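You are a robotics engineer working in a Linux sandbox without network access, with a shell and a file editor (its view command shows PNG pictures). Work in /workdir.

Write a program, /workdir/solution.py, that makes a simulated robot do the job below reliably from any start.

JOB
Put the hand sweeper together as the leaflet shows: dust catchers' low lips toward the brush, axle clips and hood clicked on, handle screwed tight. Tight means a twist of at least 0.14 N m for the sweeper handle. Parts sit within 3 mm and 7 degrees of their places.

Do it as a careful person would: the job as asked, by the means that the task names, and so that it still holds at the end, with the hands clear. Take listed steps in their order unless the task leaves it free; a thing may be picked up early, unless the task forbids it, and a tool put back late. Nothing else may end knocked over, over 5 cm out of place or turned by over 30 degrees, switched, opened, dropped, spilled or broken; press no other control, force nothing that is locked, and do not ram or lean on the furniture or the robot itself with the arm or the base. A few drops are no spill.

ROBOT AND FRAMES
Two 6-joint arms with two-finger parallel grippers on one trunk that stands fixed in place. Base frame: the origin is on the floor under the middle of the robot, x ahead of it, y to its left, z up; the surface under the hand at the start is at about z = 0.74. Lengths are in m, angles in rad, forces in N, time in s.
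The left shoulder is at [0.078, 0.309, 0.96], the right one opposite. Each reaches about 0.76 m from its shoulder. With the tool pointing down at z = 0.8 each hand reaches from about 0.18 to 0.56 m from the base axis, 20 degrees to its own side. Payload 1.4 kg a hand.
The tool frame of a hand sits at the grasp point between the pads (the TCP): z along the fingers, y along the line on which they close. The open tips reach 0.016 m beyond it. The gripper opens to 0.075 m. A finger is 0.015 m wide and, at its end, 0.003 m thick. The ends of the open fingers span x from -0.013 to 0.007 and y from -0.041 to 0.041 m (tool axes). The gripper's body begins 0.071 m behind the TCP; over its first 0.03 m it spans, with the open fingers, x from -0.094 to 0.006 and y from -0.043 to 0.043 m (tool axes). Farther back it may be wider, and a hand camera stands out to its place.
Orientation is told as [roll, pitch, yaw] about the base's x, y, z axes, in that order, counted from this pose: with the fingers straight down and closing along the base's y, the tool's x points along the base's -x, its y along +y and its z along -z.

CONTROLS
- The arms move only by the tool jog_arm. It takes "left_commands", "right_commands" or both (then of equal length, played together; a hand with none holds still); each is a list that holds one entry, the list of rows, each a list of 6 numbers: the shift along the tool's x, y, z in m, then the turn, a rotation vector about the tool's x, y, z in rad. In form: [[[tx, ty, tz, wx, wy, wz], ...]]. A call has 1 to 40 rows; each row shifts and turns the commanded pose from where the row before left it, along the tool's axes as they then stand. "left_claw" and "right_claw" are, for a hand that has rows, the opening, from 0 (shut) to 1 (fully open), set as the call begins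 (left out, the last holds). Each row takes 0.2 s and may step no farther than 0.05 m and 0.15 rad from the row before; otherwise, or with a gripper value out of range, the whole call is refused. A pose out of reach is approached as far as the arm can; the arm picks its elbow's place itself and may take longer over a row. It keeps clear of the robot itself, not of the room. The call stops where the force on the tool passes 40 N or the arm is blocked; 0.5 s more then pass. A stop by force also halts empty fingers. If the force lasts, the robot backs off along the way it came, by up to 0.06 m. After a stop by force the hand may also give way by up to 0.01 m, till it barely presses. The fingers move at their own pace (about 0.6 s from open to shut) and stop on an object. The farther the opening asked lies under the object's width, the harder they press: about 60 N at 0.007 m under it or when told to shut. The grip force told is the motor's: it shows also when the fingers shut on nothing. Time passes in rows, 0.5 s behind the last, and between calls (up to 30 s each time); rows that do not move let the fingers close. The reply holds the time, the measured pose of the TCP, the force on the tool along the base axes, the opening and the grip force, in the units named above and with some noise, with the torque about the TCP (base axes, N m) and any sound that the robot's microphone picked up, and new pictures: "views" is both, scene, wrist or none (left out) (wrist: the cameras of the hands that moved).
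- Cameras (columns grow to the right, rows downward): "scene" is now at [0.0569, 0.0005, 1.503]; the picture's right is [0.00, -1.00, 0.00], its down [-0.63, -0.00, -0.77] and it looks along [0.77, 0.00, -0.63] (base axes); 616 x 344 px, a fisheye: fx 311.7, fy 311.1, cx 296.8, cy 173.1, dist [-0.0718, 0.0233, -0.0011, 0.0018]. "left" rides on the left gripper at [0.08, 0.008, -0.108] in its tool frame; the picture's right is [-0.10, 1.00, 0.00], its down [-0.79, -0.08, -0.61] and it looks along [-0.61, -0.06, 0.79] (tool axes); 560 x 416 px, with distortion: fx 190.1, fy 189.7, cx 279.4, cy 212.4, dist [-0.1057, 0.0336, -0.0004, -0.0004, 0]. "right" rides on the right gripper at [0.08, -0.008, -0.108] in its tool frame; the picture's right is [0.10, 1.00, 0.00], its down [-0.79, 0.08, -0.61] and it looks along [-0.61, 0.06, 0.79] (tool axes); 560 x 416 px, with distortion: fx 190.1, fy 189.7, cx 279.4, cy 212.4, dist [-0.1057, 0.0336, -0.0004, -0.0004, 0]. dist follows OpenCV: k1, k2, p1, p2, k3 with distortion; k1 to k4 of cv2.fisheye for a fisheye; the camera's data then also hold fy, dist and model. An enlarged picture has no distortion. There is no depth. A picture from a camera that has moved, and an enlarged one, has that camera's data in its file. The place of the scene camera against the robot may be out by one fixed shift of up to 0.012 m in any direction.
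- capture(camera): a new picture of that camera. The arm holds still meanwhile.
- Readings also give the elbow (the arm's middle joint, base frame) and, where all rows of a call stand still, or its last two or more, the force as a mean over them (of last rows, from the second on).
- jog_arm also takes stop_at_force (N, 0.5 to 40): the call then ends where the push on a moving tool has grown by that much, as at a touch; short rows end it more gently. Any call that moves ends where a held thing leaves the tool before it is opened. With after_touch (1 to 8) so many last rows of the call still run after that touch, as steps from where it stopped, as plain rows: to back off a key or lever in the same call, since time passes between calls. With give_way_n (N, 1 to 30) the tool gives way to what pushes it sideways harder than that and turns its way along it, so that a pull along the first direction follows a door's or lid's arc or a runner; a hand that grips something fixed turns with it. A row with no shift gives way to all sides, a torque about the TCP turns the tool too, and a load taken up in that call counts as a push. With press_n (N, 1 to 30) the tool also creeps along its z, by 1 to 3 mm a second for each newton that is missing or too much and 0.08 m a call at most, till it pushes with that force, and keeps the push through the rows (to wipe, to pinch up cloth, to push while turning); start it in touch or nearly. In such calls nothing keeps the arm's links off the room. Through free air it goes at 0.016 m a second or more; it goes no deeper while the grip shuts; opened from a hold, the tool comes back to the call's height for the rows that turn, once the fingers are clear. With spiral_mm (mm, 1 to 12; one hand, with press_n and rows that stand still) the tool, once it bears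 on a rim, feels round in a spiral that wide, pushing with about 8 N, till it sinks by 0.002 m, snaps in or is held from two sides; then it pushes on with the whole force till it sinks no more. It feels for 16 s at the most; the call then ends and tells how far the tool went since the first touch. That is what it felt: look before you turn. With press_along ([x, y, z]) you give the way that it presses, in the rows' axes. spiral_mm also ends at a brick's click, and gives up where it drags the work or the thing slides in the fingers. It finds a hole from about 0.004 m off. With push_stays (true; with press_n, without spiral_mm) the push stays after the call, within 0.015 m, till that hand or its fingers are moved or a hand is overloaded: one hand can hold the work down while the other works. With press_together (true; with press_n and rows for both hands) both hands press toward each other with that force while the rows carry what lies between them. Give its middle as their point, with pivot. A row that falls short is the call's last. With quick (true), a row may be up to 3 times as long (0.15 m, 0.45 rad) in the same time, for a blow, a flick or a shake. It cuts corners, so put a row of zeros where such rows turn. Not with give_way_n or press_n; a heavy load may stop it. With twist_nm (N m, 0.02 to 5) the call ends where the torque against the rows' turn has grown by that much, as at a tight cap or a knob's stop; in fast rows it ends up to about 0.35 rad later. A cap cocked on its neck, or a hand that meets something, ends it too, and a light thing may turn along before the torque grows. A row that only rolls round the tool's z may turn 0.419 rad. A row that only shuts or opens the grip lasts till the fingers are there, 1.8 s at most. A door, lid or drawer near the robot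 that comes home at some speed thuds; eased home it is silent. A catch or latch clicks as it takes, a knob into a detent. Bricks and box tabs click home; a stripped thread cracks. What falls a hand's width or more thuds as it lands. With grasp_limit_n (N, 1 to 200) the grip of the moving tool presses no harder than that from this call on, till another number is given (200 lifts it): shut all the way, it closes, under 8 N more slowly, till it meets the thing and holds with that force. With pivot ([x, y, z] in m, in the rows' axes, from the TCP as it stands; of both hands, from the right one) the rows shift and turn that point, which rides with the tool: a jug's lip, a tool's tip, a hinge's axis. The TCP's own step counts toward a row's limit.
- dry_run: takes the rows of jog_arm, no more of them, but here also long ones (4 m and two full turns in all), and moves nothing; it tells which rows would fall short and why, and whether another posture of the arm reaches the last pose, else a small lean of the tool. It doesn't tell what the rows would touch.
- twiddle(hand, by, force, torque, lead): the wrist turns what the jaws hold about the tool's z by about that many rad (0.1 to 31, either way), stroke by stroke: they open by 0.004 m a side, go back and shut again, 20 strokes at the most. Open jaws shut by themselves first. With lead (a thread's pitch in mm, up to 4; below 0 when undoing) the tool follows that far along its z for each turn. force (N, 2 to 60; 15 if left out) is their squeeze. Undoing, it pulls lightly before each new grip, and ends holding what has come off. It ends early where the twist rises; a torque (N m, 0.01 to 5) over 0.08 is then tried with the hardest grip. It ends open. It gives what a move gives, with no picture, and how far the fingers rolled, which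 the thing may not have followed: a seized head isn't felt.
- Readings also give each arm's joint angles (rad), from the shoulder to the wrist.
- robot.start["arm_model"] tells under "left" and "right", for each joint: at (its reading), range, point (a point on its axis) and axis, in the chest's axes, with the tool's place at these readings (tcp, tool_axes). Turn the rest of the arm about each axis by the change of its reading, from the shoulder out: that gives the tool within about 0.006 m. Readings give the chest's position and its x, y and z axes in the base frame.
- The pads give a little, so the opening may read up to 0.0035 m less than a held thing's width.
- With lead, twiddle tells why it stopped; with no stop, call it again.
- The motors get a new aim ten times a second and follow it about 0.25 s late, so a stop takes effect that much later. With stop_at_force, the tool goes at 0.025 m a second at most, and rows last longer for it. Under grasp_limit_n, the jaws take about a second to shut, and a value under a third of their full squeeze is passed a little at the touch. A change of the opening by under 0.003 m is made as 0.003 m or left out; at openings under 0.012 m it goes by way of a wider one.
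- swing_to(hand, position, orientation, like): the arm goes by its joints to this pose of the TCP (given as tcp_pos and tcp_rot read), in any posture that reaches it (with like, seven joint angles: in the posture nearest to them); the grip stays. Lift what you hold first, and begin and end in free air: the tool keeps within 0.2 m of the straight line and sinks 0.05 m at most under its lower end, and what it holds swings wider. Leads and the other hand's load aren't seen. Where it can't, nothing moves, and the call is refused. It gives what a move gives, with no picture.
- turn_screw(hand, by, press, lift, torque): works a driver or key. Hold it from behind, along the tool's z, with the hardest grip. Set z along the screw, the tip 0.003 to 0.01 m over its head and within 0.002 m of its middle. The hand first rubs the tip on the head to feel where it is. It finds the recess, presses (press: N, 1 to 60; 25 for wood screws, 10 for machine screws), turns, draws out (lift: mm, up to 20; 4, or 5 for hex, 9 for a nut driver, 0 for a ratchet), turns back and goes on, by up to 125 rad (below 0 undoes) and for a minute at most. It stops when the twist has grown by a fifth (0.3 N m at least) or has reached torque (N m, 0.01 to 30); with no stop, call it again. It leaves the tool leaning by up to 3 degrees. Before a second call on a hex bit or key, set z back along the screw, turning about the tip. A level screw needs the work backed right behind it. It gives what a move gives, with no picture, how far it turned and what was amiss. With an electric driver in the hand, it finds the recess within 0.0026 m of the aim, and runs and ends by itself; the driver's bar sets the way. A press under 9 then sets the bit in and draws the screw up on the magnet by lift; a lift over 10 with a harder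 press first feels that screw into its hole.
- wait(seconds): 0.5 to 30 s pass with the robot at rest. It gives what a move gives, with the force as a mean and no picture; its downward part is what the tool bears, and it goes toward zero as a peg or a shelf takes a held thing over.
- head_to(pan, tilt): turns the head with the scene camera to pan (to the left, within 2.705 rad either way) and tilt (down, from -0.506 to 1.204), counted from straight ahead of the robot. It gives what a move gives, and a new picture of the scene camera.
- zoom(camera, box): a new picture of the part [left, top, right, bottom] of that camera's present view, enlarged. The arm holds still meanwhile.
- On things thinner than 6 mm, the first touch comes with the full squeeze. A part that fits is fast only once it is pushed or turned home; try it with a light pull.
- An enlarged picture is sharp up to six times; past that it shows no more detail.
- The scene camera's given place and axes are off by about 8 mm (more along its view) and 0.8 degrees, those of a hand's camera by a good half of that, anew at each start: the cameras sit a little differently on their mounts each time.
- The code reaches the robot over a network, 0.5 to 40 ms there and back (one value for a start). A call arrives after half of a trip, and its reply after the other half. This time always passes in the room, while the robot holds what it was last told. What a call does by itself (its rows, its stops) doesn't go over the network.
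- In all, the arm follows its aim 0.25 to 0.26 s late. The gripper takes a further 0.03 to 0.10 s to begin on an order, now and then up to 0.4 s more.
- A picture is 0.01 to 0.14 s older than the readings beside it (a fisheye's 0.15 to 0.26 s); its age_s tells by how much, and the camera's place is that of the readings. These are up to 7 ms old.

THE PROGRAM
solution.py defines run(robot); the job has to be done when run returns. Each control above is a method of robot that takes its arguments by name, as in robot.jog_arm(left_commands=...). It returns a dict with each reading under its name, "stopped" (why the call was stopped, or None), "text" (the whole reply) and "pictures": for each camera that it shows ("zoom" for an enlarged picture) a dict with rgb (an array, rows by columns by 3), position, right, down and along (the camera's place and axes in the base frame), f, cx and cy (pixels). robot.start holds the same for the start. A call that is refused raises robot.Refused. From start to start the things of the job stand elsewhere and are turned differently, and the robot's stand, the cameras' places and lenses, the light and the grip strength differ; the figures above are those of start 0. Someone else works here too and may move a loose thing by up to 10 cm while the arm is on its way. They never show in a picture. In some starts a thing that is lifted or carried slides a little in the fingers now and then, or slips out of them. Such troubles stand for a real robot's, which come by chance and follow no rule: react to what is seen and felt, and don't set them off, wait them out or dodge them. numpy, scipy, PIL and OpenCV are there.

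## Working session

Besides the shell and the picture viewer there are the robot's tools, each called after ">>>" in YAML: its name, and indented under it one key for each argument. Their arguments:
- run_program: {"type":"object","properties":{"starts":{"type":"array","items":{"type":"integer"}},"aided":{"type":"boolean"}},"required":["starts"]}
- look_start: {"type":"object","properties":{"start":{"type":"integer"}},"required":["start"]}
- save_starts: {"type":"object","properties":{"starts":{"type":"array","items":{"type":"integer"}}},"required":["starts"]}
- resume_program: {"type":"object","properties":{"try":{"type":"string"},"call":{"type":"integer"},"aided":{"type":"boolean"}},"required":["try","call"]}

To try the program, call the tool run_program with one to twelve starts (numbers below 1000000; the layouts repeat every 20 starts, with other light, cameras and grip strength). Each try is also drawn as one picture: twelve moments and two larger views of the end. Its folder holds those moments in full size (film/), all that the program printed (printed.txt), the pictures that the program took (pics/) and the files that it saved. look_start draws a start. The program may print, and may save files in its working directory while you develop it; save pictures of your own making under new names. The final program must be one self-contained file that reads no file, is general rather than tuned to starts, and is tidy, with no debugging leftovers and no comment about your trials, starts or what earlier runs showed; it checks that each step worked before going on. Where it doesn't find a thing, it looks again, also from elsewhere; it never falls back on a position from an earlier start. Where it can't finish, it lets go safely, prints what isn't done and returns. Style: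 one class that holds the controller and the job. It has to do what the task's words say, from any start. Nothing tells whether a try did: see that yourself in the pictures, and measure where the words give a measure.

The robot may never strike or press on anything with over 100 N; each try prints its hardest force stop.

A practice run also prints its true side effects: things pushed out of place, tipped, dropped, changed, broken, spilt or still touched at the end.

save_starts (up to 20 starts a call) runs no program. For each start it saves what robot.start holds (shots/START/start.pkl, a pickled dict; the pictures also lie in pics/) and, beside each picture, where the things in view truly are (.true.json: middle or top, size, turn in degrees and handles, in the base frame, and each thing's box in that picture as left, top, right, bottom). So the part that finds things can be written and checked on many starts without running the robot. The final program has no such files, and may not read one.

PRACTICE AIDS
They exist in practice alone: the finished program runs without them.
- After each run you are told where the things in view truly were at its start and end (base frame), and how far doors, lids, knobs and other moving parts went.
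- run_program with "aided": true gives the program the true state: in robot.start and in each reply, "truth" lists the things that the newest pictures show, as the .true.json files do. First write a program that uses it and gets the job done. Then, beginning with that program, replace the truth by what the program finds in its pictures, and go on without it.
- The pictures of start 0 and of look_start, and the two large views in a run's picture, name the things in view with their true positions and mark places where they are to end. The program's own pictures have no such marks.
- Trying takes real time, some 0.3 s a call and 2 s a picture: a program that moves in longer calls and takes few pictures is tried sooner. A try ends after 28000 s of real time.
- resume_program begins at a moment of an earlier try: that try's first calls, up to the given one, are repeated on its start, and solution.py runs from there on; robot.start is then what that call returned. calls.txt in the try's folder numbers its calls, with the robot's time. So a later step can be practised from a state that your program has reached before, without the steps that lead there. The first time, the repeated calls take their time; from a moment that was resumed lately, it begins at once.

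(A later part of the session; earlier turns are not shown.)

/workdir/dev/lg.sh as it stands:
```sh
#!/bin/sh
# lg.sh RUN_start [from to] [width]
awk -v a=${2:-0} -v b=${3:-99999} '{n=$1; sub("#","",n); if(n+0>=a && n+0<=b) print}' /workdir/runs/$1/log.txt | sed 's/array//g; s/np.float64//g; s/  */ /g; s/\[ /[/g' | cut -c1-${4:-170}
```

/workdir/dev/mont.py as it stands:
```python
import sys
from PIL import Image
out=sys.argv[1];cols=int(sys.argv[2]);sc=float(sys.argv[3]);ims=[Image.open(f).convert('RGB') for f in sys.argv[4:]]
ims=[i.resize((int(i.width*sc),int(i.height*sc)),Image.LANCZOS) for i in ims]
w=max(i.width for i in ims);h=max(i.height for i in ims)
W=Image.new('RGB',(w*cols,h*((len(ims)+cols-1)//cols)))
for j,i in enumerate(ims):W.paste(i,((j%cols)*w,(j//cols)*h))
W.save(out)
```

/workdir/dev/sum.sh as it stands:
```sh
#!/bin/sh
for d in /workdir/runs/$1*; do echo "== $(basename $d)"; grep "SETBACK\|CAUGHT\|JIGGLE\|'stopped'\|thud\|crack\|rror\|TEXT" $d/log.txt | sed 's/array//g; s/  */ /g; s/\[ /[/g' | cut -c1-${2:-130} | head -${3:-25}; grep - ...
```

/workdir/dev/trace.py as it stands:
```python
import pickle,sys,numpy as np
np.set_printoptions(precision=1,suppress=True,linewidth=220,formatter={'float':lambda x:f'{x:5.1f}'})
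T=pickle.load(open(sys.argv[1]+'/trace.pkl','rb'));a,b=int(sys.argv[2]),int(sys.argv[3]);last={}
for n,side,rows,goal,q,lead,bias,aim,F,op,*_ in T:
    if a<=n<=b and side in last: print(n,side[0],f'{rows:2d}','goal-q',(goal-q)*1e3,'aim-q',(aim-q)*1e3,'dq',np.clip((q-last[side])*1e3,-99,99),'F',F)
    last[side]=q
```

>>> run_program:
  starts: [1,2,3,4,5,6,7,8,9,10,11,12]

```text
start 1: the program ran to its end; ended at 221 s after 140 calls; force stops 0; side effects: none; picture: runs/028_start1/film.png
truly, at the start (base frame, m): brush roller middle [0.352, -0.117, 0.769], turned 0.0 degrees; sweeper wheel middle [0.362, 0.238, 0.769], turned 0.0 degrees; sweeper wheel middle [0.362, 0.178, 0.769], turned 0.0 degrees; sweeper wheel middle [0.362, 0.118, 0.769], turned 0.0 degrees; sweeper wheel middle [0.362, 0.058, 0.769], turned 0.0 degrees; brush comb middle [0.417, -0.117, 0.769], turned -90.0 degrees; brush comb middle [0.457, -0.117, 0.769], turned -90.0 degrees; dust catcher middle [0.321, 0.41, 0.772], turned -112.0 degrees; dust catcher middle [0.422, 0.423, 0.772], turned -90.0 degrees; axle clip middle [0.507, -0.097, 0.768], turned 0.0 degrees; axle clip middle [0.557, -0.097, 0.768], turned 0.0 degrees; sweeper hood middle [0.544, 0.423, 0.777], turned -90.0 degrees; sweeper handle middle [0.597, -0.217, 0.82], turned -90.0 degrees; sweeper work board middle [0.472, 0.148, 0.756], turned -90.0 degrees; sweeper frame middle [0.512, 0.148, 0.766], turned -90.0 degrees
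truly, at the end (base frame, m): brush roller middle [0.512, 0.148, 0.77], turned 0.0 degrees; sweeper wheel middle [0.548, 0.241, 0.77], turned 0.0 degrees; sweeper wheel middle [0.475, 0.241, 0.77], turned 0.0 degrees; sweeper wheel middle [0.548, 0.053, 0.77], turned -1.0 degrees; sweeper wheel middle [0.476, 0.054, 0.77], turned 0.0 degrees; brush comb middle [0.417, -0.117, 0.769], turned -90.0 degrees; brush comb middle [0.457, -0.117, 0.769], turned -90.0 degrees; dust catcher middle [0.321, 0.41, 0.772], turned -112.0 degrees; dust catcher middle [0.422, 0.423, 0.772], turned -90.0 degrees; axle clip middle [0.507, -0.097, 0.768], turned 0.0 degrees; axle clip middle [0.557, -0.097, 0.768], turned 0.0 degrees; sweeper hood middle [0.544, 0.423, 0.777], turned -90.0 degrees; sweeper handle middle [0.597, -0.217, 0.82], turned -90.0 degrees
gave up

start 2: the program ran to its end; ended at 207 s after 144 calls; force stops 0; side effects: none; picture: runs/028_start2/film.png
truly, at the start (base frame, m): brush roller middle [0.402, -0.117, 0.769], turned 0.0 degrees; sweeper wheel middle [0.412, 0.238, 0.769], turned 0.0 degrees; sweeper wheel middle [0.412, 0.178, 0.769], turned 0.0 degrees; sweeper wheel middle [0.412, 0.118, 0.769], turned 0.0 degrees; sweeper wheel middle [0.412, 0.058, 0.769], turned 0.0 degrees; brush comb middle [0.467, -0.117, 0.769], turned -90.0 degrees; brush comb middle [0.507, -0.117, 0.769], turned -90.0 degrees; dust catcher middle [0.4, 0.423, 0.772], turned -90.0 degrees; dust catcher middle [0.472, 0.423, 0.772], turned -90.0 degrees; axle clip middle [0.566, -0.064, 0.759], turned -24.0 degrees; axle clip middle [0.661, -0.092, 0.753], turned -168.0 degrees; sweeper hood middle [0.594, 0.423, 0.777], turned -90.0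 degrees; sweeper handle middle [0.647, -0.217, 0.82], turned -90.0 degrees
truly, at the end (base frame, m): brush roller middle [0.562, 0.148, 0.77], turned 0.0 degrees; sweeper wheel middle [0.598, 0.242, 0.77], turned 0.0 degrees; sweeper wheel middle [0.526, 0.242, 0.77], turned 0.0 degrees; sweeper wheel middle [0.598, 0.055, 0.77], turned 0.0 degrees; sweeper wheel middle [0.526, 0.055, 0.77], turned 0.0 degrees; brush comb middle [0.467, -0.117, 0.769], turned -90.0 degrees; brush comb middle [0.507, -0.117, 0.769], turned -90.0 degrees; dust catcher middle [0.4, 0.423, 0.772], turned -90.0 degrees; dust catcher middle [0.472, 0.423, 0.772], turned -90.0 degrees; axle clip middle [0.566, -0.065, 0.759], turned -24.0 degrees; axle clip middle [0.661, -0.092, 0.753], turned -168.0 degrees; sweeper hood middle [0.594, 0.423, 0.777], turned -90.0 degrees; sweeper handle middle [0.647, -0.217, 0.82], turned -90.0 degrees
gave up

start 3: the program ran to its end; ended at 706 s after 450 calls; force stops 0; side effects: none; picture: runs/028_start3/film.png
truly, at the start (base frame, m): brush roller middle [0.302, -0.117, 0.769], turned 0.0 degrees; sweeper wheel middle [0.312, 0.238, 0.769], turned 0.0 degrees; sweeper wheel middle [0.312, 0.178, 0.769], turned 0.0 degrees; sweeper wheel middle [0.312, 0.118, 0.769], turned 0.0 degrees; sweeper wheel middle [0.312, 0.058, 0.769], turned 0.0 degrees; brush comb middle [0.367, -0.117, 0.769], turned -90.0 degrees; brush comb middle [0.407, -0.117, 0.769], turned -90.0 degrees; dust catcher middle [0.3, 0.423, 0.772], turned -90.0 degrees; dust catcher middle [0.372, 0.423, 0.772], turned -90.0 degrees; axle clip middle [0.565, 0.071, 0.753], turned 176.0 degrees; axle clip middle [0.557, -0.122, 0.753],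 turned 26.0 degrees; sweeper hood middle [0.494, 0.423, 0.777], turned -90.0 degrees; sweeper handle middle [0.547, -0.217, 0.82], turned -90.0 degrees; sweeper work board middle [0.422, 0.148, 0.756], turned -90.0 degrees; sweeper frame middle [0.462, 0.148, 0.766], turned -90.0 degrees
truly, at the end (base frame, m): brush roller middle [0.462, 0.146, 0.77], turned 0.0 degrees; sweeper wheel middle [0.499, 0.24, 0.77], turned 0.0 degrees; sweeper wheel middle [0.426, 0.241, 0.77], turned 0.0 degrees; sweeper wheel middle [0.498, 0.054, 0.77], turned 0.0 degrees; sweeper wheel middle [0.426, 0.054, 0.77], turned 0.0 degrees; brush comb middle [0.487, 0.147, 0.783], turned -90.0 degrees; brush comb middle [0.437, 0.148, 0.783], turned -90.0 degrees; dust catcher middle [0.512, 0.147, 0.776], turned 90.0 degrees; dust catcher middle [0.411, 0.148, 0.776], turned -90.0 degrees; axle clip middle [0.462, 0.067, 0.788], turned 89.0 degrees; axle clip middle [0.462, 0.229, 0.788], turned -90.0 degrees; sweeper hood middle [0.462, 0.148, 0.799], turned -90.0 degrees; sweeper handle middle [0.462, 0.148, 0.883], turned -76.0 degrees
The sweeper is put together.

start 4: the program ran to its end; ended at 762 s after 513 calls; force stops 0; side effects: none; picture: runs/028_start4/film.png
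truly, at the start (base frame, m): brush roller middle [0.352, -0.117, 0.769], turned 0.0 degrees; sweeper wheel middle [0.362, 0.238, 0.769], turned 0.0 degrees; sweeper wheel middle [0.362, 0.178, 0.769], turned 0.0 degrees; sweeper wheel middle [0.362, 0.118, 0.769], turned 0.0 degrees; sweeper wheel middle [0.362, 0.058, 0.769], turned 0.0 degrees; brush comb middle [0.417, -0.117, 0.769], turned -90.0 degrees; brush comb middle [0.457, -0.117, 0.769], turned -90.0 degrees; dust catcher middle [0.356, 0.359, 0.772], turned 96.0 degrees; dust catcher middle [0.418, 0.453, 0.772], turned 89.0 degrees; axle clip middle [0.35, -0.004, 0.753], turned 91.0 degrees; axle clip middle [0.587, -0.123, 0.753], turned 25.0 degrees; sweeper hood middle [0.544, 0.423, 0.777], turned -90.0 degrees; sweeper handle middle [0.597, -0.217, 0.82], turned -90.0 degrees; sweeper work board middle [0.472, 0.148, 0.756], turned -90.0 degrees; sweeper frame middle [0.512, 0.148, 0.766], turned -90.0 degrees
truly, at the end (base frame, m): brush roller middle [0.512, 0.149, 0.77], turned 0.0 degrees; sweeper wheel middle [0.549, 0.241, 0.77], turned 0.0 degrees; sweeper wheel middle [0.477, 0.242, 0.77], turned 0.0 degrees; sweeper wheel middle [0.548, 0.054, 0.77], turned 0.0 degrees; sweeper wheel middle [0.476, 0.054, 0.77], turned 0.0 degrees; brush comb middle [0.537, 0.148, 0.783], turned -90.0 degrees; brush comb middle [0.487, 0.148, 0.783], turned -90.0 degrees; dust catcher middle [0.563, 0.149, 0.776], turned 90.0 degrees; dust catcher middle [0.462, 0.149, 0.776], turned -90.0 degrees; axle clip middle [0.512, 0.229, 0.788], turned -90.0 degrees; axle clip middle [0.512, 0.067, 0.788], turned -90.0 degrees; sweeper hood middle [0.512, 0.148, 0.799], turned -90.0 degrees; sweeper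 handle middle [0.512, 0.148, 0.883], turned -43.0 degrees
The sweeper is put together.

start 5: the program ran to its end; ended at 689 s after 458 calls; force stops 0; side effects: none; picture: runs/028_start5/film.png
truly, at the start (base frame, m): brush roller middle [0.352, -0.117, 0.769], turned 0.0 degrees; sweeper wheel middle [0.362, 0.238, 0.769], turned 0.0 degrees; sweeper wheel middle [0.362, 0.178, 0.769], turned 0.0 degrees; sweeper wheel middle [0.362, 0.118, 0.769], turned 0.0 degrees; sweeper wheel middle [0.362, 0.058, 0.769], turned 0.0 degrees; brush comb middle [0.417, -0.117, 0.769], turned -90.0 degrees; brush comb middle [0.457, -0.117, 0.769], turned -90.0 degrees; dust catcher middle [0.324, 0.412, 0.772], turned 116.0 degrees; dust catcher middle [0.422, 0.423, 0.772], turned -90.0 degrees; axle clip middle [0.535, -0.104, 0.753], turned -131.0 degrees; axle clip middle [0.445, -0.002, 0.753], turned 95.0 degrees; sweeper hood middle [0.544, 0.423, 0.777], turned -90.0 degrees; sweeper handle middle [0.597, -0.217, 0.82], turned -90.0 degrees; sweeper work board middle [0.472, 0.148, 0.756], turned -90.0 degrees; sweeper frame middle [0.512, 0.148, 0.766], turned -90.0 degrees
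truly, at the end (base frame, m): brush roller middle [0.512, 0.148, 0.77], turned 0.0 degrees; sweeper wheel middle [0.549, 0.242, 0.77], turned 0.0 degrees; sweeper wheel middle [0.476, 0.241, 0.77], turned 0.0 degrees; sweeper wheel middle [0.548, 0.055, 0.77], turned 0.0 degrees; sweeper wheel middle [0.476, 0.054, 0.77], turned 0.0 degrees; brush comb middle [0.537, 0.148, 0.783], turned -90.0 degrees; brush comb middle [0.487, 0.148, 0.783], turned -90.0 degrees; dust catcher middle [0.563, 0.148, 0.776], turned 89.0 degrees; dust catcher middle [0.461, 0.148, 0.776], turned -90.0 degrees; axle clip middle [0.512, 0.067, 0.788], turned -90.0 degrees; axle clip middle [0.512, 0.229, 0.788], turned -90.0 degrees; sweeper hood middle [0.512, 0.148, 0.799], turned -90.0 degrees; sweeper handle middle [0.512, 0.148, 0.883], turned -60.0 degrees
The sweeper is put together.

start 6: the program ran to its end; ended at 880 s after 579 calls; force stops 0; side effects: none; picture: runs/028_start6/film.png
truly, at the start (base frame, m): brush roller middle [0.352, -0.117, 0.769], turned 0.0 degrees; sweeper wheel middle [0.361, 0.238, 0.769], turned 0.0 degrees; sweeper wheel middle [0.362, 0.178, 0.769], turned 0.0 degrees; sweeper wheel middle [0.362, 0.118, 0.769], turned 0.0 degrees; sweeper wheel middle [0.362, 0.058, 0.769], turned 0.0 degrees; brush comb middle [0.417, -0.117, 0.769], turned -90.0 degrees; brush comb middle [0.457, -0.117, 0.769], turned -90.0 degrees; dust catcher middle [0.338, 0.497, 0.772], turned -100.0 degrees; dust catcher middle [0.422, 0.423, 0.772], turned -90.0 degrees; axle clip middle [0.507, -0.097, 0.768], turned 0.0 degrees; axle clip middle [0.59, -0.037, 0.754], turned -137.0 degrees; sweeper hood middle [0.544, 0.423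, 0.777], turned -90.0 degrees; sweeper handle middle [0.597, -0.217, 0.82], turned -90.0 degrees; sweeper work board middle [0.472, 0.148, 0.756], turned -90.0 degrees; sweeper frame middle [0.512, 0.148, 0.766], turned -90.0 degrees
truly, at the end (base frame, m): brush roller middle [0.512, 0.148, 0.77], turned 0.0 degrees; sweeper wheel middle [0.549, 0.242, 0.77], turned 0.0 degrees; sweeper wheel middle [0.477, 0.242, 0.77], turned 0.0 degrees; sweeper wheel middle [0.548, 0.054, 0.77], turned 0.0 degrees; sweeper wheel middle [0.476, 0.055, 0.77], turned 0.0 degrees; brush comb middle [0.537, 0.148, 0.783], turned -90.0 degrees; brush comb middle [0.487, 0.148, 0.783], turned -90.0 degrees; dust catcher middle [0.563, 0.148, 0.776], turned 90.0 degrees; dust catcher middle [0.462, 0.149, 0.776], turned -90.0 degrees; axle clip middle [0.512, 0.067, 0.788], turned -90.0 degrees; axle clip middle [0.513, 0.229, 0.788], turned -90.0 degrees; sweeper hood middle [0.512, 0.148, 0.799], turned -90.0 degrees; sweeper handle middle [0.512, 0.148, 0.883], turned -44.0 degrees
The sweeper is put together.

start 7: the program ran to its end; ended at 706 s after 554 calls; force stops 0; side effects: none; picture: runs/028_start7/film.png
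truly, at the start (base frame, m): brush roller middle [0.352, -0.167, 0.769], turned 0.0 degrees; sweeper wheel middle [0.362, 0.188, 0.769], turned 0.0 degrees; sweeper wheel middle [0.362, 0.128, 0.769], turned 0.0 degrees; sweeper wheel middle [0.362, 0.068, 0.769], turned 0.0 degrees; sweeper wheel middle [0.362, 0.008, 0.769], turned 0.0 degrees; brush comb middle [0.417, -0.167, 0.769], turned -90.0 degrees; brush comb middle [0.457, -0.167, 0.769], turned -90.0 degrees; dust catcher middle [0.332, 0.329, 0.772], turned -103.0 degrees; dust catcher middle [0.422, 0.373, 0.772], turned -90.0 degrees; axle clip middle [0.507, -0.147, 0.768], turned 0.0 degrees; axle clip middle [0.582, -0.153, 0.753], turned 46.0 degrees; sweeper hood middle [0.544, 0.373, 0.777], turned -90.0 degrees; sweeper handle middle [0.597, -0.267, 0.82], turned -90.0 degrees; sweeper work board middle [0.472, 0.098, 0.756], turned -90.0 degrees; sweeper frame middle [0.512, 0.098, 0.766], turned -90.0 degrees
truly, at the end (base frame, m): brush roller middle [0.512, 0.098, 0.77], turned -180.0 degrees; sweeper wheel middle [0.548, 0.191, 0.77], turned 0.0 degrees; sweeper wheel middle [0.476, 0.192, 0.77], turned 0.0 degrees; sweeper wheel middle [0.548, 0.005, 0.77], turned 0.0 degrees; sweeper wheel middle [0.476, 0.004, 0.77], turned 0.0 degrees; brush comb middle [0.41, -0.193, 0.76], turned 133.0 degrees; brush comb middle [0.387, 0.101, 0.767], turned -90.0 degrees; dust catcher middle [0.563, 0.097, 0.776], turned 90.0 degrees; dust catcher middle [0.461, 0.098, 0.776], turned -90.0 degrees; axle clip middle [0.512, 0.017, 0.788], turned -90.0 degrees; axle clip middle [0.512, 0.179, 0.788], turned -90.0 degrees; sweeper hood middle [0.544, 0.373, 0.777], turned -90.0 degrees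; sweeper handle middle [0.597, -0.267, 0.82], turned -90.0 degrees
gave up

start 8: the program ran to its end; ended at 208 s after 145 calls; force stops 0; side effects: none; picture: runs/028_start8/film.png
truly, at the start (base frame, m): brush roller middle [0.352, -0.117, 0.769], turned 0.0 degrees; sweeper wheel middle [0.362, 0.238, 0.769], turned 0.0 degrees; sweeper wheel middle [0.362, 0.178, 0.769], turned 0.0 degrees; sweeper wheel middle [0.362, 0.118, 0.769], turned 0.0 degrees; sweeper wheel middle [0.362, 0.058, 0.769], turned 0.0 degrees; brush comb middle [0.417, -0.117, 0.769], turned -90.0 degrees; brush comb middle [0.457, -0.117, 0.769], turned -90.0 degrees; dust catcher middle [0.322, 0.378, 0.772], turned -104.0 degrees; dust catcher middle [0.415, 0.454, 0.772], turned 92.0 degrees; axle clip middle [0.564, -0.134, 0.759], turned 45.0 degrees; axle clip middle [0.619, 0.034, 0.753], turned -8.0 degrees; sweeper hood middle [0.544, 0.423, 0.777], turned -90.0 degrees; sweeper handle middle [0.597, -0.217, 0.82], turned -90.0 degrees; sweeper work board middle [0.472, 0.148, 0.756], turned -90.0 degrees
truly, at the end (base frame, m): brush roller middle [0.512, 0.148, 0.77], turned 0.0 degrees; sweeper wheel middle [0.548, 0.242, 0.77], turned -1.0 degrees; sweeper wheel middle [0.476, 0.24, 0.77], turned -1.0 degrees; sweeper wheel middle [0.548, 0.054, 0.77], turned 0.0 degrees; sweeper wheel middle [0.476, 0.053, 0.77], turned 0.0 degrees; brush comb middle [0.417, -0.117, 0.769], turned -90.0 degrees; brush comb middle [0.457, -0.117, 0.769], turned -90.0 degrees; dust catcher middle [0.322, 0.378, 0.772], turned -105.0 degrees; dust catcher middle [0.415, 0.454, 0.772], turned 92.0 degrees; axle clip middle [0.564, -0.134, 0.759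], turned 45.0 degrees; axle clip middle [0.619, 0.034, 0.753], turned -8.0 degrees; sweeper hood middle [0.544, 0.423, 0.777], turned -90.0 degrees; sweeper handle middle [0.597, -0.217, 0.82], turned -90.0 degrees
gave up

start 9: the program ran to its end; ended at 594 s after 440 calls; force stops 0; side effects: none; picture: runs/028_start9/film.png
truly, at the start (base frame, m): brush roller middle [0.352, -0.117, 0.769], turned 0.0 degrees; sweeper wheel middle [0.362, 0.238, 0.769], turned 0.0 degrees; sweeper wheel middle [0.362, 0.178, 0.769], turned 0.0 degrees; sweeper wheel middle [0.362, 0.118, 0.769], turned 0.0 degrees; sweeper wheel middle [0.362, 0.058, 0.769], turned 0.0 degrees; brush comb middle [0.417, -0.117, 0.769], turned -90.0 degrees; brush comb middle [0.457, -0.117, 0.769], turned -90.0 degrees; dust catcher middle [0.326, 0.475, 0.772], turned -75.0 degrees; dust catcher middle [0.422, 0.423, 0.772], turned -90.0 degrees; axle clip middle [0.507, -0.097, 0.768], turned 0.0 degrees; axle clip middle [0.615, -0.077, 0.753], turned -33.0 degrees; sweeper hood middle [0.544, 0.423, 0.777], turned -90.0 degrees; sweeper handle middle [0.597, -0.217, 0.82], turned -90.0 degrees; sweeper work board middle [0.472, 0.148, 0.756], turned -90.0 degrees; sweeper frame middle [0.512, 0.148, 0.766], turned -90.0 degrees
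truly, at the end (base frame, m): brush roller middle [0.519, 0.146, 0.77], turned 1.0 degrees; sweeper wheel middle [0.554, 0.241, 0.77], turned 1.0 degrees; sweeper wheel middle [0.481, 0.24, 0.77], turned 2.0 degrees; sweeper wheel middle [0.556, 0.052, 0.77], turned -179.0 degrees; sweeper wheel middle [0.485, 0.051, 0.77], turned 1.0 degrees; brush comb middle [0.544, 0.147, 0.783], turned -89.0 degrees; brush comb middle [0.387, 0.043, 0.764], turned -91.0 degrees; dust catcher middle [0.569, 0.146, 0.776], turned 91.0 degrees; dust catcher middle [0.468, 0.145, 0.776], turned -89.0 degrees; axle clip middle [0.52, 0.065, 0.788], turned -89.0 degrees; axle clip middle [0.517, 0.227, 0.788], turned -89.0 degrees; sweeper hood middle [0.547, 0.422, 0.777], turned -89.0 degrees; sweeper handle middle [0.608, -0.218, 0.82], turned -89.0 degrees
gave up

start 10: the program ran to its end; ended at 171 s after 118 calls; force stops 0; side effects: none; picture: runs/028_start10/film.png
truly, at the start (base frame, m): brush roller middle [0.302, -0.167, 0.769], turned 0.0 degrees; sweeper wheel middle [0.312, 0.188, 0.769], turned 0.0 degrees; sweeper wheel middle [0.312, 0.128, 0.769], turned 0.0 degrees; sweeper wheel middle [0.312, 0.068, 0.769], turned 0.0 degrees; sweeper wheel middle [0.312, 0.008, 0.769], turned 0.0 degrees; brush comb middle [0.367, -0.167, 0.769], turned -90.0 degrees; brush comb middle [0.407, -0.167, 0.769], turned -90.0 degrees; dust catcher middle [0.3, 0.373, 0.772], turned -90.0 degrees; dust catcher middle [0.372, 0.373, 0.772], turned -90.0 degrees; axle clip middle [0.457, -0.147, 0.768], turned 0.0 degrees; axle clip middle [0.434, -0.042, 0.753], turned 89.0 degrees; sweeper hood middle [0.494, 0.373, 0.777], turned -90.0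 degrees; sweeper handle middle [0.547, -0.267, 0.82], turned -90.0 degrees; sweeper work board middle [0.422, 0.098, 0.756], turned -90.0 degrees; sweeper frame middle [0.462, 0.098, 0.766], turned -90.0 degrees
truly, at the end (base frame, m): brush roller middle [0.302, -0.167, 0.769], turned 0.0 degrees; sweeper wheel middle [0.497, 0.191, 0.77], turned 0.0 degrees; sweeper wheel middle [0.426, 0.192, 0.77], turned 0.0 degrees; sweeper wheel middle [0.312, 0.068, 0.769], turned 0.0 degrees; sweeper wheel middle [0.312, 0.008, 0.769], turned 0.0 degrees; brush comb middle [0.367, -0.167, 0.769], turned -90.0 degrees; brush comb middle [0.407, -0.167, 0.769], turned -90.0 degrees; dust catcher middle [0.3, 0.373, 0.772], turned -90.0 degrees; dust catcher middle [0.372, 0.373, 0.772], turned -90.0 degrees; axle clip middle [0.457, -0.147, 0.768], turned 0.0 degrees; axle clip middle [0.434, -0.042, 0.753], turned 89.0 degrees; sweeper hood middle [0.494, 0.373, 0.777], turned -90.0 degrees; sweeper handle middle [0.547, -0.267, 0.82], turned -90.0 degrees; sweeper work board middle [0.422, 0.098, 0.756], turned -90.0 degrees; sweeper frame middle [0.462, 0.098, 0.766], turned -90.0 degrees; staff t-shirt middle [0.719, 0.204, 0.786], its own corners (two of the hem, then the upper outer ends) [[0.621, 0.246, 0.742], [0.652, 0.228, 0.741], [0.621, 0.165, 0.771], [0.623, 0.178, 0.744]], the middle of its top edge [0.777, 0.183, 0.819], 12% lying open
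gave up

start 11: the program ran to its end; ended at 833 s after 513 calls; force stops 0; side effects: none; picture: runs/028_start11/film.png
truly, at the start (base frame, m): brush roller middle [0.352, -0.167, 0.769], turned 0.0 degrees; sweeper wheel middle [0.362, 0.188, 0.769], turned 0.0 degrees; sweeper wheel middle [0.362, 0.128, 0.769], turned 0.0 degrees; sweeper wheel middle [0.362, 0.068, 0.769], turned 0.0 degrees; sweeper wheel middle [0.362, 0.008, 0.769], turned 0.0 degrees; brush comb middle [0.417, -0.167, 0.769], turned -90.0 degrees; brush comb middle [0.457, -0.167, 0.769], turned -90.0 degrees; dust catcher middle [0.35, 0.373, 0.772], turned -90.0 degrees; dust catcher middle [0.422, 0.373, 0.772], turned -90.0 degrees; axle clip middle [0.507, -0.147, 0.768], turned 0.0 degrees; axle clip middle [0.548, -0.049, 0.753], turned -97.0 degrees; sweeper hood middle [0.547, 0.443, 0.777], turned 94.0 degrees; sweeper handle middle [0.597, -0.267, 0.82], turned -90.0 degrees; sweeper work board middle [0.472, 0.098, 0.756], turned -90.0 degrees; sweeper frame middle [0.512, 0.098, 0.766], turned -90.0 degrees
truly, at the end (base frame, m): brush roller middle [0.512, 0.098, 0.77], turned 0.0 degrees; sweeper wheel middle [0.549, 0.19, 0.77], turned 0.0 degrees; sweeper wheel middle [0.476, 0.191, 0.77], turned 0.0 degrees; sweeper wheel middle [0.547, 0.003, 0.77], turned 0.0 degrees; sweeper wheel middle [0.476, 0.004, 0.77], turned 0.0 degrees; brush comb middle [0.537, 0.097, 0.783], turned -90.0 degrees; brush comb middle [0.487, 0.098, 0.783], turned -90.0 degrees; dust catcher middle [0.563, 0.097, 0.776], turned 89.0 degrees; dust catcher middle [0.461, 0.099, 0.776], turned -90.0 degrees; axle clip middle [0.512, 0.017, 0.788], turned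 -90.0 degrees; axle clip middle [0.512, 0.179, 0.788], turned -90.0 degrees; sweeper hood middle [0.512, 0.098, 0.799], turned 90.0 degrees; sweeper handle middle [0.512, 0.098, 0.883], turned -75.0 degrees
The sweeper is put together.

start 12: the program ran to its end; ended at 167 s after 120 calls; force stops 0; side effects: none; picture: runs/028_start12/film.png
truly, at the start (base frame, m): brush roller middle [0.302, -0.117, 0.769], turned 0.0 degrees; sweeper wheel middle [0.311, 0.238, 0.769], turned 0.0 degrees; sweeper wheel middle [0.312, 0.178, 0.769], turned 0.0 degrees; sweeper wheel middle [0.312, 0.118, 0.769], turned 0.0 degrees; sweeper wheel middle [0.312, 0.058, 0.769], turned 0.0 degrees; brush comb middle [0.367, -0.117, 0.769], turned -90.0 degrees; brush comb middle [0.407, -0.117, 0.769], turned -90.0 degrees; dust catcher middle [0.289, 0.507, 0.772], turned -92.0 degrees; dust catcher middle [0.372, 0.423, 0.772], turned -90.0 degrees; axle clip middle [0.258, -0.01, 0.75], turned -180.0 degrees; axle clip middle [0.507, -0.097, 0.768], turned 0.0 degrees; sweeper hood middle [0.494, 0.423, 0.777], turned -90.0 degrees; sweeper handle middle [0.547, -0.217, 0.82], turned -90.0 degrees; sweeper work board middle [0.422, 0.148, 0.756], turned -90.0 degrees; sweeper frame middle [0.462, 0.148, 0.766], turned -90.0 degrees
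truly, at the end (base frame, m): brush roller middle [0.302, -0.117, 0.769], turned 0.0 degrees; sweeper wheel middle [0.497, 0.242, 0.77], turned 0.0 degrees; sweeper wheel middle [0.425, 0.241, 0.77], turned 0.0 degrees; sweeper wheel middle [0.312, 0.118, 0.769], turned 0.0 degrees; sweeper wheel middle [0.312, 0.058, 0.769], turned 0.0 degrees; brush comb middle [0.367, -0.117, 0.769], turned -90.0 degrees; brush comb middle [0.407, -0.117, 0.769], turned -90.0 degrees; dust catcher middle [0.289, 0.507, 0.772], turned -92.0 degrees; dust catcher middle [0.372, 0.423, 0.772], turned -90.0 degrees; axle clip middle [0.258, -0.01, 0.75], turned -180.0 degrees; axle clip middle [0.507, -0.097, 0.768], turned 0.0 degrees; sweeper hood middle [0.494, 0.423, 0.777], turned -90.0 degrees; sweeper handle middle [0.547, -0.217, 0.82], turned -90.0 degrees; sweeper work board middle [0.422, 0.148, 0.756], turned -90.0 degrees; sweeper frame middle [0.462, 0.148, 0.766], turned -90.0 degrees; staff t-shirt middle [0.718, 0.255, 0.786], its own corners (two of the hem, then the upper outer ends) [[0.621, 0.296, 0.742], [0.652, 0.279, 0.741], [0.621, 0.215, 0.771], [0.623, 0.229, 0.744]], the middle of its top edge [0.777, 0.233, 0.819], 12% lying open
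gave up
```

```bash
cd /workdir; dev/sum.sh 028 105 12 | grep -v "^The sweeper\|^gave up"
```

```text
== 028_start1
#126 t168 SETBACK no axle clip is found within reach
#131 t181 SETBACK no axle clip is found within reach
#134 t194 SETBACK no axle clip is found within reach
#137 t207 SETBACK no axle clip is found within reach
#140 t220 SETBACK no axle clip is found within reach
== 028_start10
#70 t98 SETBACK the fingers do not get down to the wheel
#82 t116 SETBACK the fingers do not get down to the wheel
#94 t134 SETBACK the fingers do not get down to the wheel
#106 t153 SETBACK the fingers do not get down to the wheel
#118 t171 SETBACK the fingers do not get down to the wheel
== 028_start11
#229 t334 JIGGLE dust catcher [51.66 -1.24 30.78 0.48 0.25 179.85] -> [51.95 -1.64 31. 0.59 0.33 179.77] 
#229 t334 CAUGHT dust catcher
#241 t347 JIGGLE dust catcher [52.28 0.06 30.85 -0.02 0.21 179.93] -> [50.46 -0.45 22.25 0.15 -0.22 179.7
#292 t423 JIGGLE brush comb [26.87 1.03 19.05 0.67 0.02 -0.03] -> [27.45 0.38 19.31 0.58 -0.26 -0.06] F [
#292 t423 CAUGHT brush comb
#306 t439 JIGGLE brush comb [26.73 -0.26 18.93 0.51 -0.05 -0.14] -> [28.14 -0.47 19.01 0.19 -0.36 0.02] F
#306 t439 CAUGHT brush comb
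#320 t454 SETBACK the brush comb does not sit in its place
#324 t466 SETBACK the brush comb lies otherwise than it seemed
#328 t477 SETBACK the brush comb lies otherwise than it seemed
#332 t489 SETBACK the brush comb lies otherwise than it seemed
== 028_start12
#72 t98 SETBACK the fingers do not get down to the wheel
#84 t115 SETBACK the fingers do not get down to the wheel
#96 t133 SETBACK the fingers do not get down to the wheel
#108 t150 SETBACK the fingers do not get down to the wheel
#120 t168 SETBACK the fingers do not get down to the wheel
== 028_start2
#130 t171 SETBACK no axle clip is found within reach
#135 t179 SETBACK no axle clip is found within reach
#138 t188 SETBACK no axle clip is found within reach
#141 t197 SETBACK no axle clip is found within reach
#144 t206 SETBACK no axle clip is found within reach
== 028_start3
#30 t53 JIGGLE wheel [36.34 94.17 40.39 -0.08 -0.07 -0.12] -> [36.58 92.86 35.39 -0.48 -0.12 -0.35] F [-1
#30 t53 CAUGHT wheel
#186 t254 SETBACK the fingers do not get down to the axle clip
#328 t460 JIGGLE brush comb [-23.87 -1.28 23.76 -0.31 -0.22 -0.21] -> [-23.07 0.64 16.26 0.14 -0.46 0.14]
== 028_start4
#53 t84 JIGGLE wheel [-34.82 94.03 40.35 -0.31 -0.25 0.12] -> [-34.88 93.07 40.53 -0.59 -0.14 -0.1 ] F [-
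#53 t84 CAUGHT wheel
#359 t478 JIGGLE brush comb [-22.56 0.92 24.79 0.53 -0.97 0.14] -> [-22.55 -0.01 24.77 0.31 -0.92 0.08] F
#359 t478 CAUGHT brush comb
== 028_start5
#267 t365 JIGGLE dust catcher [-51.17 -0.52 31.43 -0.29 -0.33 0.1 ] -> [-50.77 -0.25 31.3 -0.09 -0.07 0.3
#267 t365 CAUGHT dust catcher
== 028_start6
#168 t233 SETBACK the fingers missed the axle clip
#332 t489 JIGGLE brush comb [27.56 -0.47 30.64 -0.38 -0.47 0.34] -> [28.8 -1.27 30.53 -0.52 -0.63 0.29] F
#332 t489 CAUGHT brush comb
#341 t500 JIGGLE brush comb [28.12 -0.75 30.72 -0.18 -0.48 0.02] -> [29.23 -1.28 30.51 -0.38 -0.87 0.07] 
#341 t500 CAUGHT brush comb
#349 t510 JIGGLE brush comb [29.79 -1.12 30.87 -0.17 -0.69 0.02] -> [30.24 -1.5 30.79 -0.37 -0.9 0.14] F 
#349 t510 CAUGHT brush comb
#356 t519 JIGGLE brush comb [25.93 -0.55 30.81 -0.25 -0.84 -0.05] -> [26.06 -0.68 30.65 -0.25 -0.73 -0.02
#356 t519 CAUGHT brush comb
#366 t532 JIGGLE brush comb [29.3 0.79 20.14 0.17 -1.32 0.28] -> [29.49 1. 17.54 0.26 -1.15 0.38] F [-4. 
#370 t536 SETBACK the brush comb does not sit in its place
#393 t570 JIGGLE brush comb [27.94 -1.77 33.41 -0.43 -0.75 0.23] -> [28.74 -2.44 32.92 -0.6 -0.92 0.09] F
== 028_start7
#300 t407 JIGGLE brush comb [-93.75 -264.08 61.44 -2.83 1.91 0.98] -> [-97.2 -261.23 56.15 -2.21 2.23 1.1
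#300 t407 CAUGHT brush comb
#317 t430 JIGGLE brush comb [25.34 -72.99 72.94 22.01 4.91 -0.51] -> [30.52 -77.27 80.51 21.61 4.2 -0.76]
#317 t430 CAUGHT brush comb
#341 t454 JIGGLE brush comb [27.4 -72.87 73.03 21.94 5.07 -0.34] -> [31.64 -75.82 79.83 21.63 4.32 -0.48]
#341 t454 CAUGHT brush comb
#365 t477 JIGGLE brush comb [27.93 -71.4 74.7 21.38 5.21 -0.48] -> [32.18 -74.13 81.41 21.16 4.47 -0.72] 
#365 t477 CAUGHT brush comb
#396 t506 JIGGLE brush comb [30.92 -69.75 76.45 20.95 5.19 -0.19] -> [36.1 -72.26 83.35 20.84 4.19 -0.46]
#396 t506 CAUGHT brush comb
#427 t534 JIGGLE brush comb [33.68 -68.75 77.28 20.9 5.46 -0.07] -> [36.92 -70.58 81.61 20.63 4.75 -0.09]
#427 t534 CAUGHT brush comb
== 028_start8
#131 t171 SETBACK no axle clip is found within reach
#136 t179 SETBACK no axle clip is found within reach
#139 t188 SETBACK no axle clip is found within reach
#142 t198 SETBACK no axle clip is found within reach
#145 t207 SETBACK no axle clip is found within reach
== 028_start9
#129 t169 JIGGLE brush roller [0.01 0.61 33.09 0.55 -0.07 0.18] -> [0.53 1.51 32.94 0.85 -0.17 0.45] F [-
#129 t169 CAUGHT brush roller
#205 t288 JIGGLE axle clip [4.29 -79.19 34.34 0.59 -1.08 -0.35] -> [5.38 -79.4 34.36 0.41 -1.25 -0.48] F 
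#205 t288 CAUGHT axle clip
#247 t353 JIGGLE dust catcher [50.36 -1.24 7.31 0.13 -0.15 179.91] -> [49.96 -2.66 6.87 0.53 -0.2 179.95]
#247 t353 CAUGHT dust catcher
#308 t434 JIGGLE brush comb [27.47 0.95 32.75 0.29 -0.85 0.22] -> [31.67 0.05 33.83 0.31 -1.25 0.25] F [-
#308 t434 CAUGHT brush comb
#348 t482 JIGGLE brush comb [-25.49 1.8 20.74 0.13 -0.18 0.4 ] -> [-25.3 1.16 20.85 -0.08 -0.48 0.21] F [
#348 t482 CAUGHT brush comb
#363 t499 JIGGLE brush comb [-20.73 -0.56 23.68 -0.63 -1.26 0.27] -> [-20.79 -0.59 24.29 -0.67 -1.44 0.18
#363 t499 CAUGHT brush comb
```

```bash
cd /workdir && dev/lg.sh 028_start10 57 72 170; python3 dev/trace.py runs/028_start10 60 70; python3 dev/mont.py /tmp/m.jpg 2 0.8 $(ls runs/028_start10/ov/*.jpg | awk -F/ '{n=substr($4,1,4)+0; if(n>=58&&n<=70)print}')
```

```text
#60 t86 LET GO at [-35.62 94.16 23.08 -0. -0.21 0.15] F [1.5 0.5 3.4]
#64 t89 look left [(0.93, 657)] at [0.07 93.67 69.33] surprise [-0.28 -0.24 -0.5 0.02 0.12 0.08]
#64 t89 seat wheel [(0.55, 71), (0.53, 67)]
#64 t89 == checkpoint wheel
#64 t89 plan wheel (0.7, 'left', 'put', ([75.99, -94.03, 24.05, 0.01, -0.02, 0. ])) cpu 0.0
#64 t89 plan wheel (0.7, 'left', 'put', ([75.99, -94.03, 24.05, 0.01, -0.02, 0. ])) cpu 0.0
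#64 t89 PICK left wheel [-110.5 -30. 20.5 0. 0. 0. ] tool [0. -30. 0.]
#66 t92 look left [(0.92, 985)] at [-117.4 -29.01 87.24] surprise [-0.51 1.53 -0.52 0.6 -0.11 -0.46]
#66 t92 refit wheel [(0.77, 49)] [-110.58 -30. 20.49 -0.01 0. -0. ] by [-0.08 0. -0.01 -0.01 0. -0. ]
#66 t92 find wheel [(0.77, 49)] [-110.58 -30. 20.49 -0.01 0. -0. ]
#68 t94 look left [(0.92, 918)] at [-117.84 -29.72 67.37] surprise [-0.36 0.32 0.85 -0.08 0.02 0.19]
#68 t94 refit wheel [(0.67, 86)] [-110.64 -29.99 20.48 -0.02 0. 0.01] by [-0.05 0. -0.01 -0.01 0. 0.01]
#70 t98 SETBACK the fingers do not get down to the wheel
#70 t98 == checkpoint recover
#72 t103 plan wheel (2.7, 'left', 'put', ([75.99, -94.03, 24.05, 0.01, -0.02, 0. ])) cpu 0.0
#72 t103 plan wheel (0.7, 'left', 'put', ([75.99, -94.03, 24.05, 0.01, -0.02, 0. ])) cpu 0.0
#72 t103 PICK left wheel [-110.5 -90. 20.5 0. 0. 0. ] tool [0. -30. 0.]
60 l  4 goal-q [  0.0   3.3   4.1  -4.0   1.2   0.6] aim-q [ -0.5  13.2  10.1 -10.6   1.6   1.6] dq [  0.0  12.9  10.0 -23.2  -1.1  -1.1] F [  1.5   0.5   3.4]
61 l  1 goal-q [  0.0   1.7  -1.9   2.1  -0.7  -0.9] aim-q [  0.5   1.7  -1.9   2.1  -0.7  -0.9] dq [  0.0  -1.7   1.9  -2.1   0.7   0.9] F [ -1.0   1.0   1.1]
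62 l  2 goal-q [  0.0   1.5  -1.1   1.8   0.3  -0.3] aim-q [  0.5   1.5  -1.1   1.8   0.3  -0.3] dq [  0.0   0.2  -0.8   0.3  -1.0  -0.5] F [ -0.0   0.0   0.1]
63 l  5 goal-q [  0.2  -7.4   8.2  -5.6   1.4  -0.1] aim-q [  0.8 -18.5  -2.3   0.9   1.3  -0.7] dq [  0.0 -39.7 -43.4  90.0  -1.1  -0.4] F [ -0.5   0.3  -1.9]
65 l  7 goal-q [ -3.5   2.1  -2.3   6.2   8.8   6.4] aim-q [-11.4  -9.1   3.8  -0.4  14.3  13.1] dq [-99.0 -99.0  99.0 -99.0  99.0  99.0] F [  0.5   0.6   0.3]
67 l  2 goal-q [ -1.1  -0.3   0.7  -1.0   3.7   3.1] aim-q [ -8.2   9.6   6.2  -6.0  -0.9  11.4] dq [ -2.2  54.6  29.1 -79.0   0.6  16.0] F [  0.6   0.9   1.2]
69 l  7 goal-q [  1.1  46.1  21.6 -68.8   3.6  -2.9] aim-q [ -7.7  55.9  27.3 -74.1  -0.8  -0.7] dq [ -3.4  25.7   9.7 -34.0   0.1   4.4] F [  0.1   0.8   1.3]
70 l  5 goal-q [  1.4  40.2  25.2 -59.6   5.9   0.1] aim-q [ -6.1  29.0  14.7 -53.1   1.3   1.0] dq [  0.0 -63.9 -34.9  91.7  -2.3  -3.3] F [  0.3   0.3  -1.9]
```

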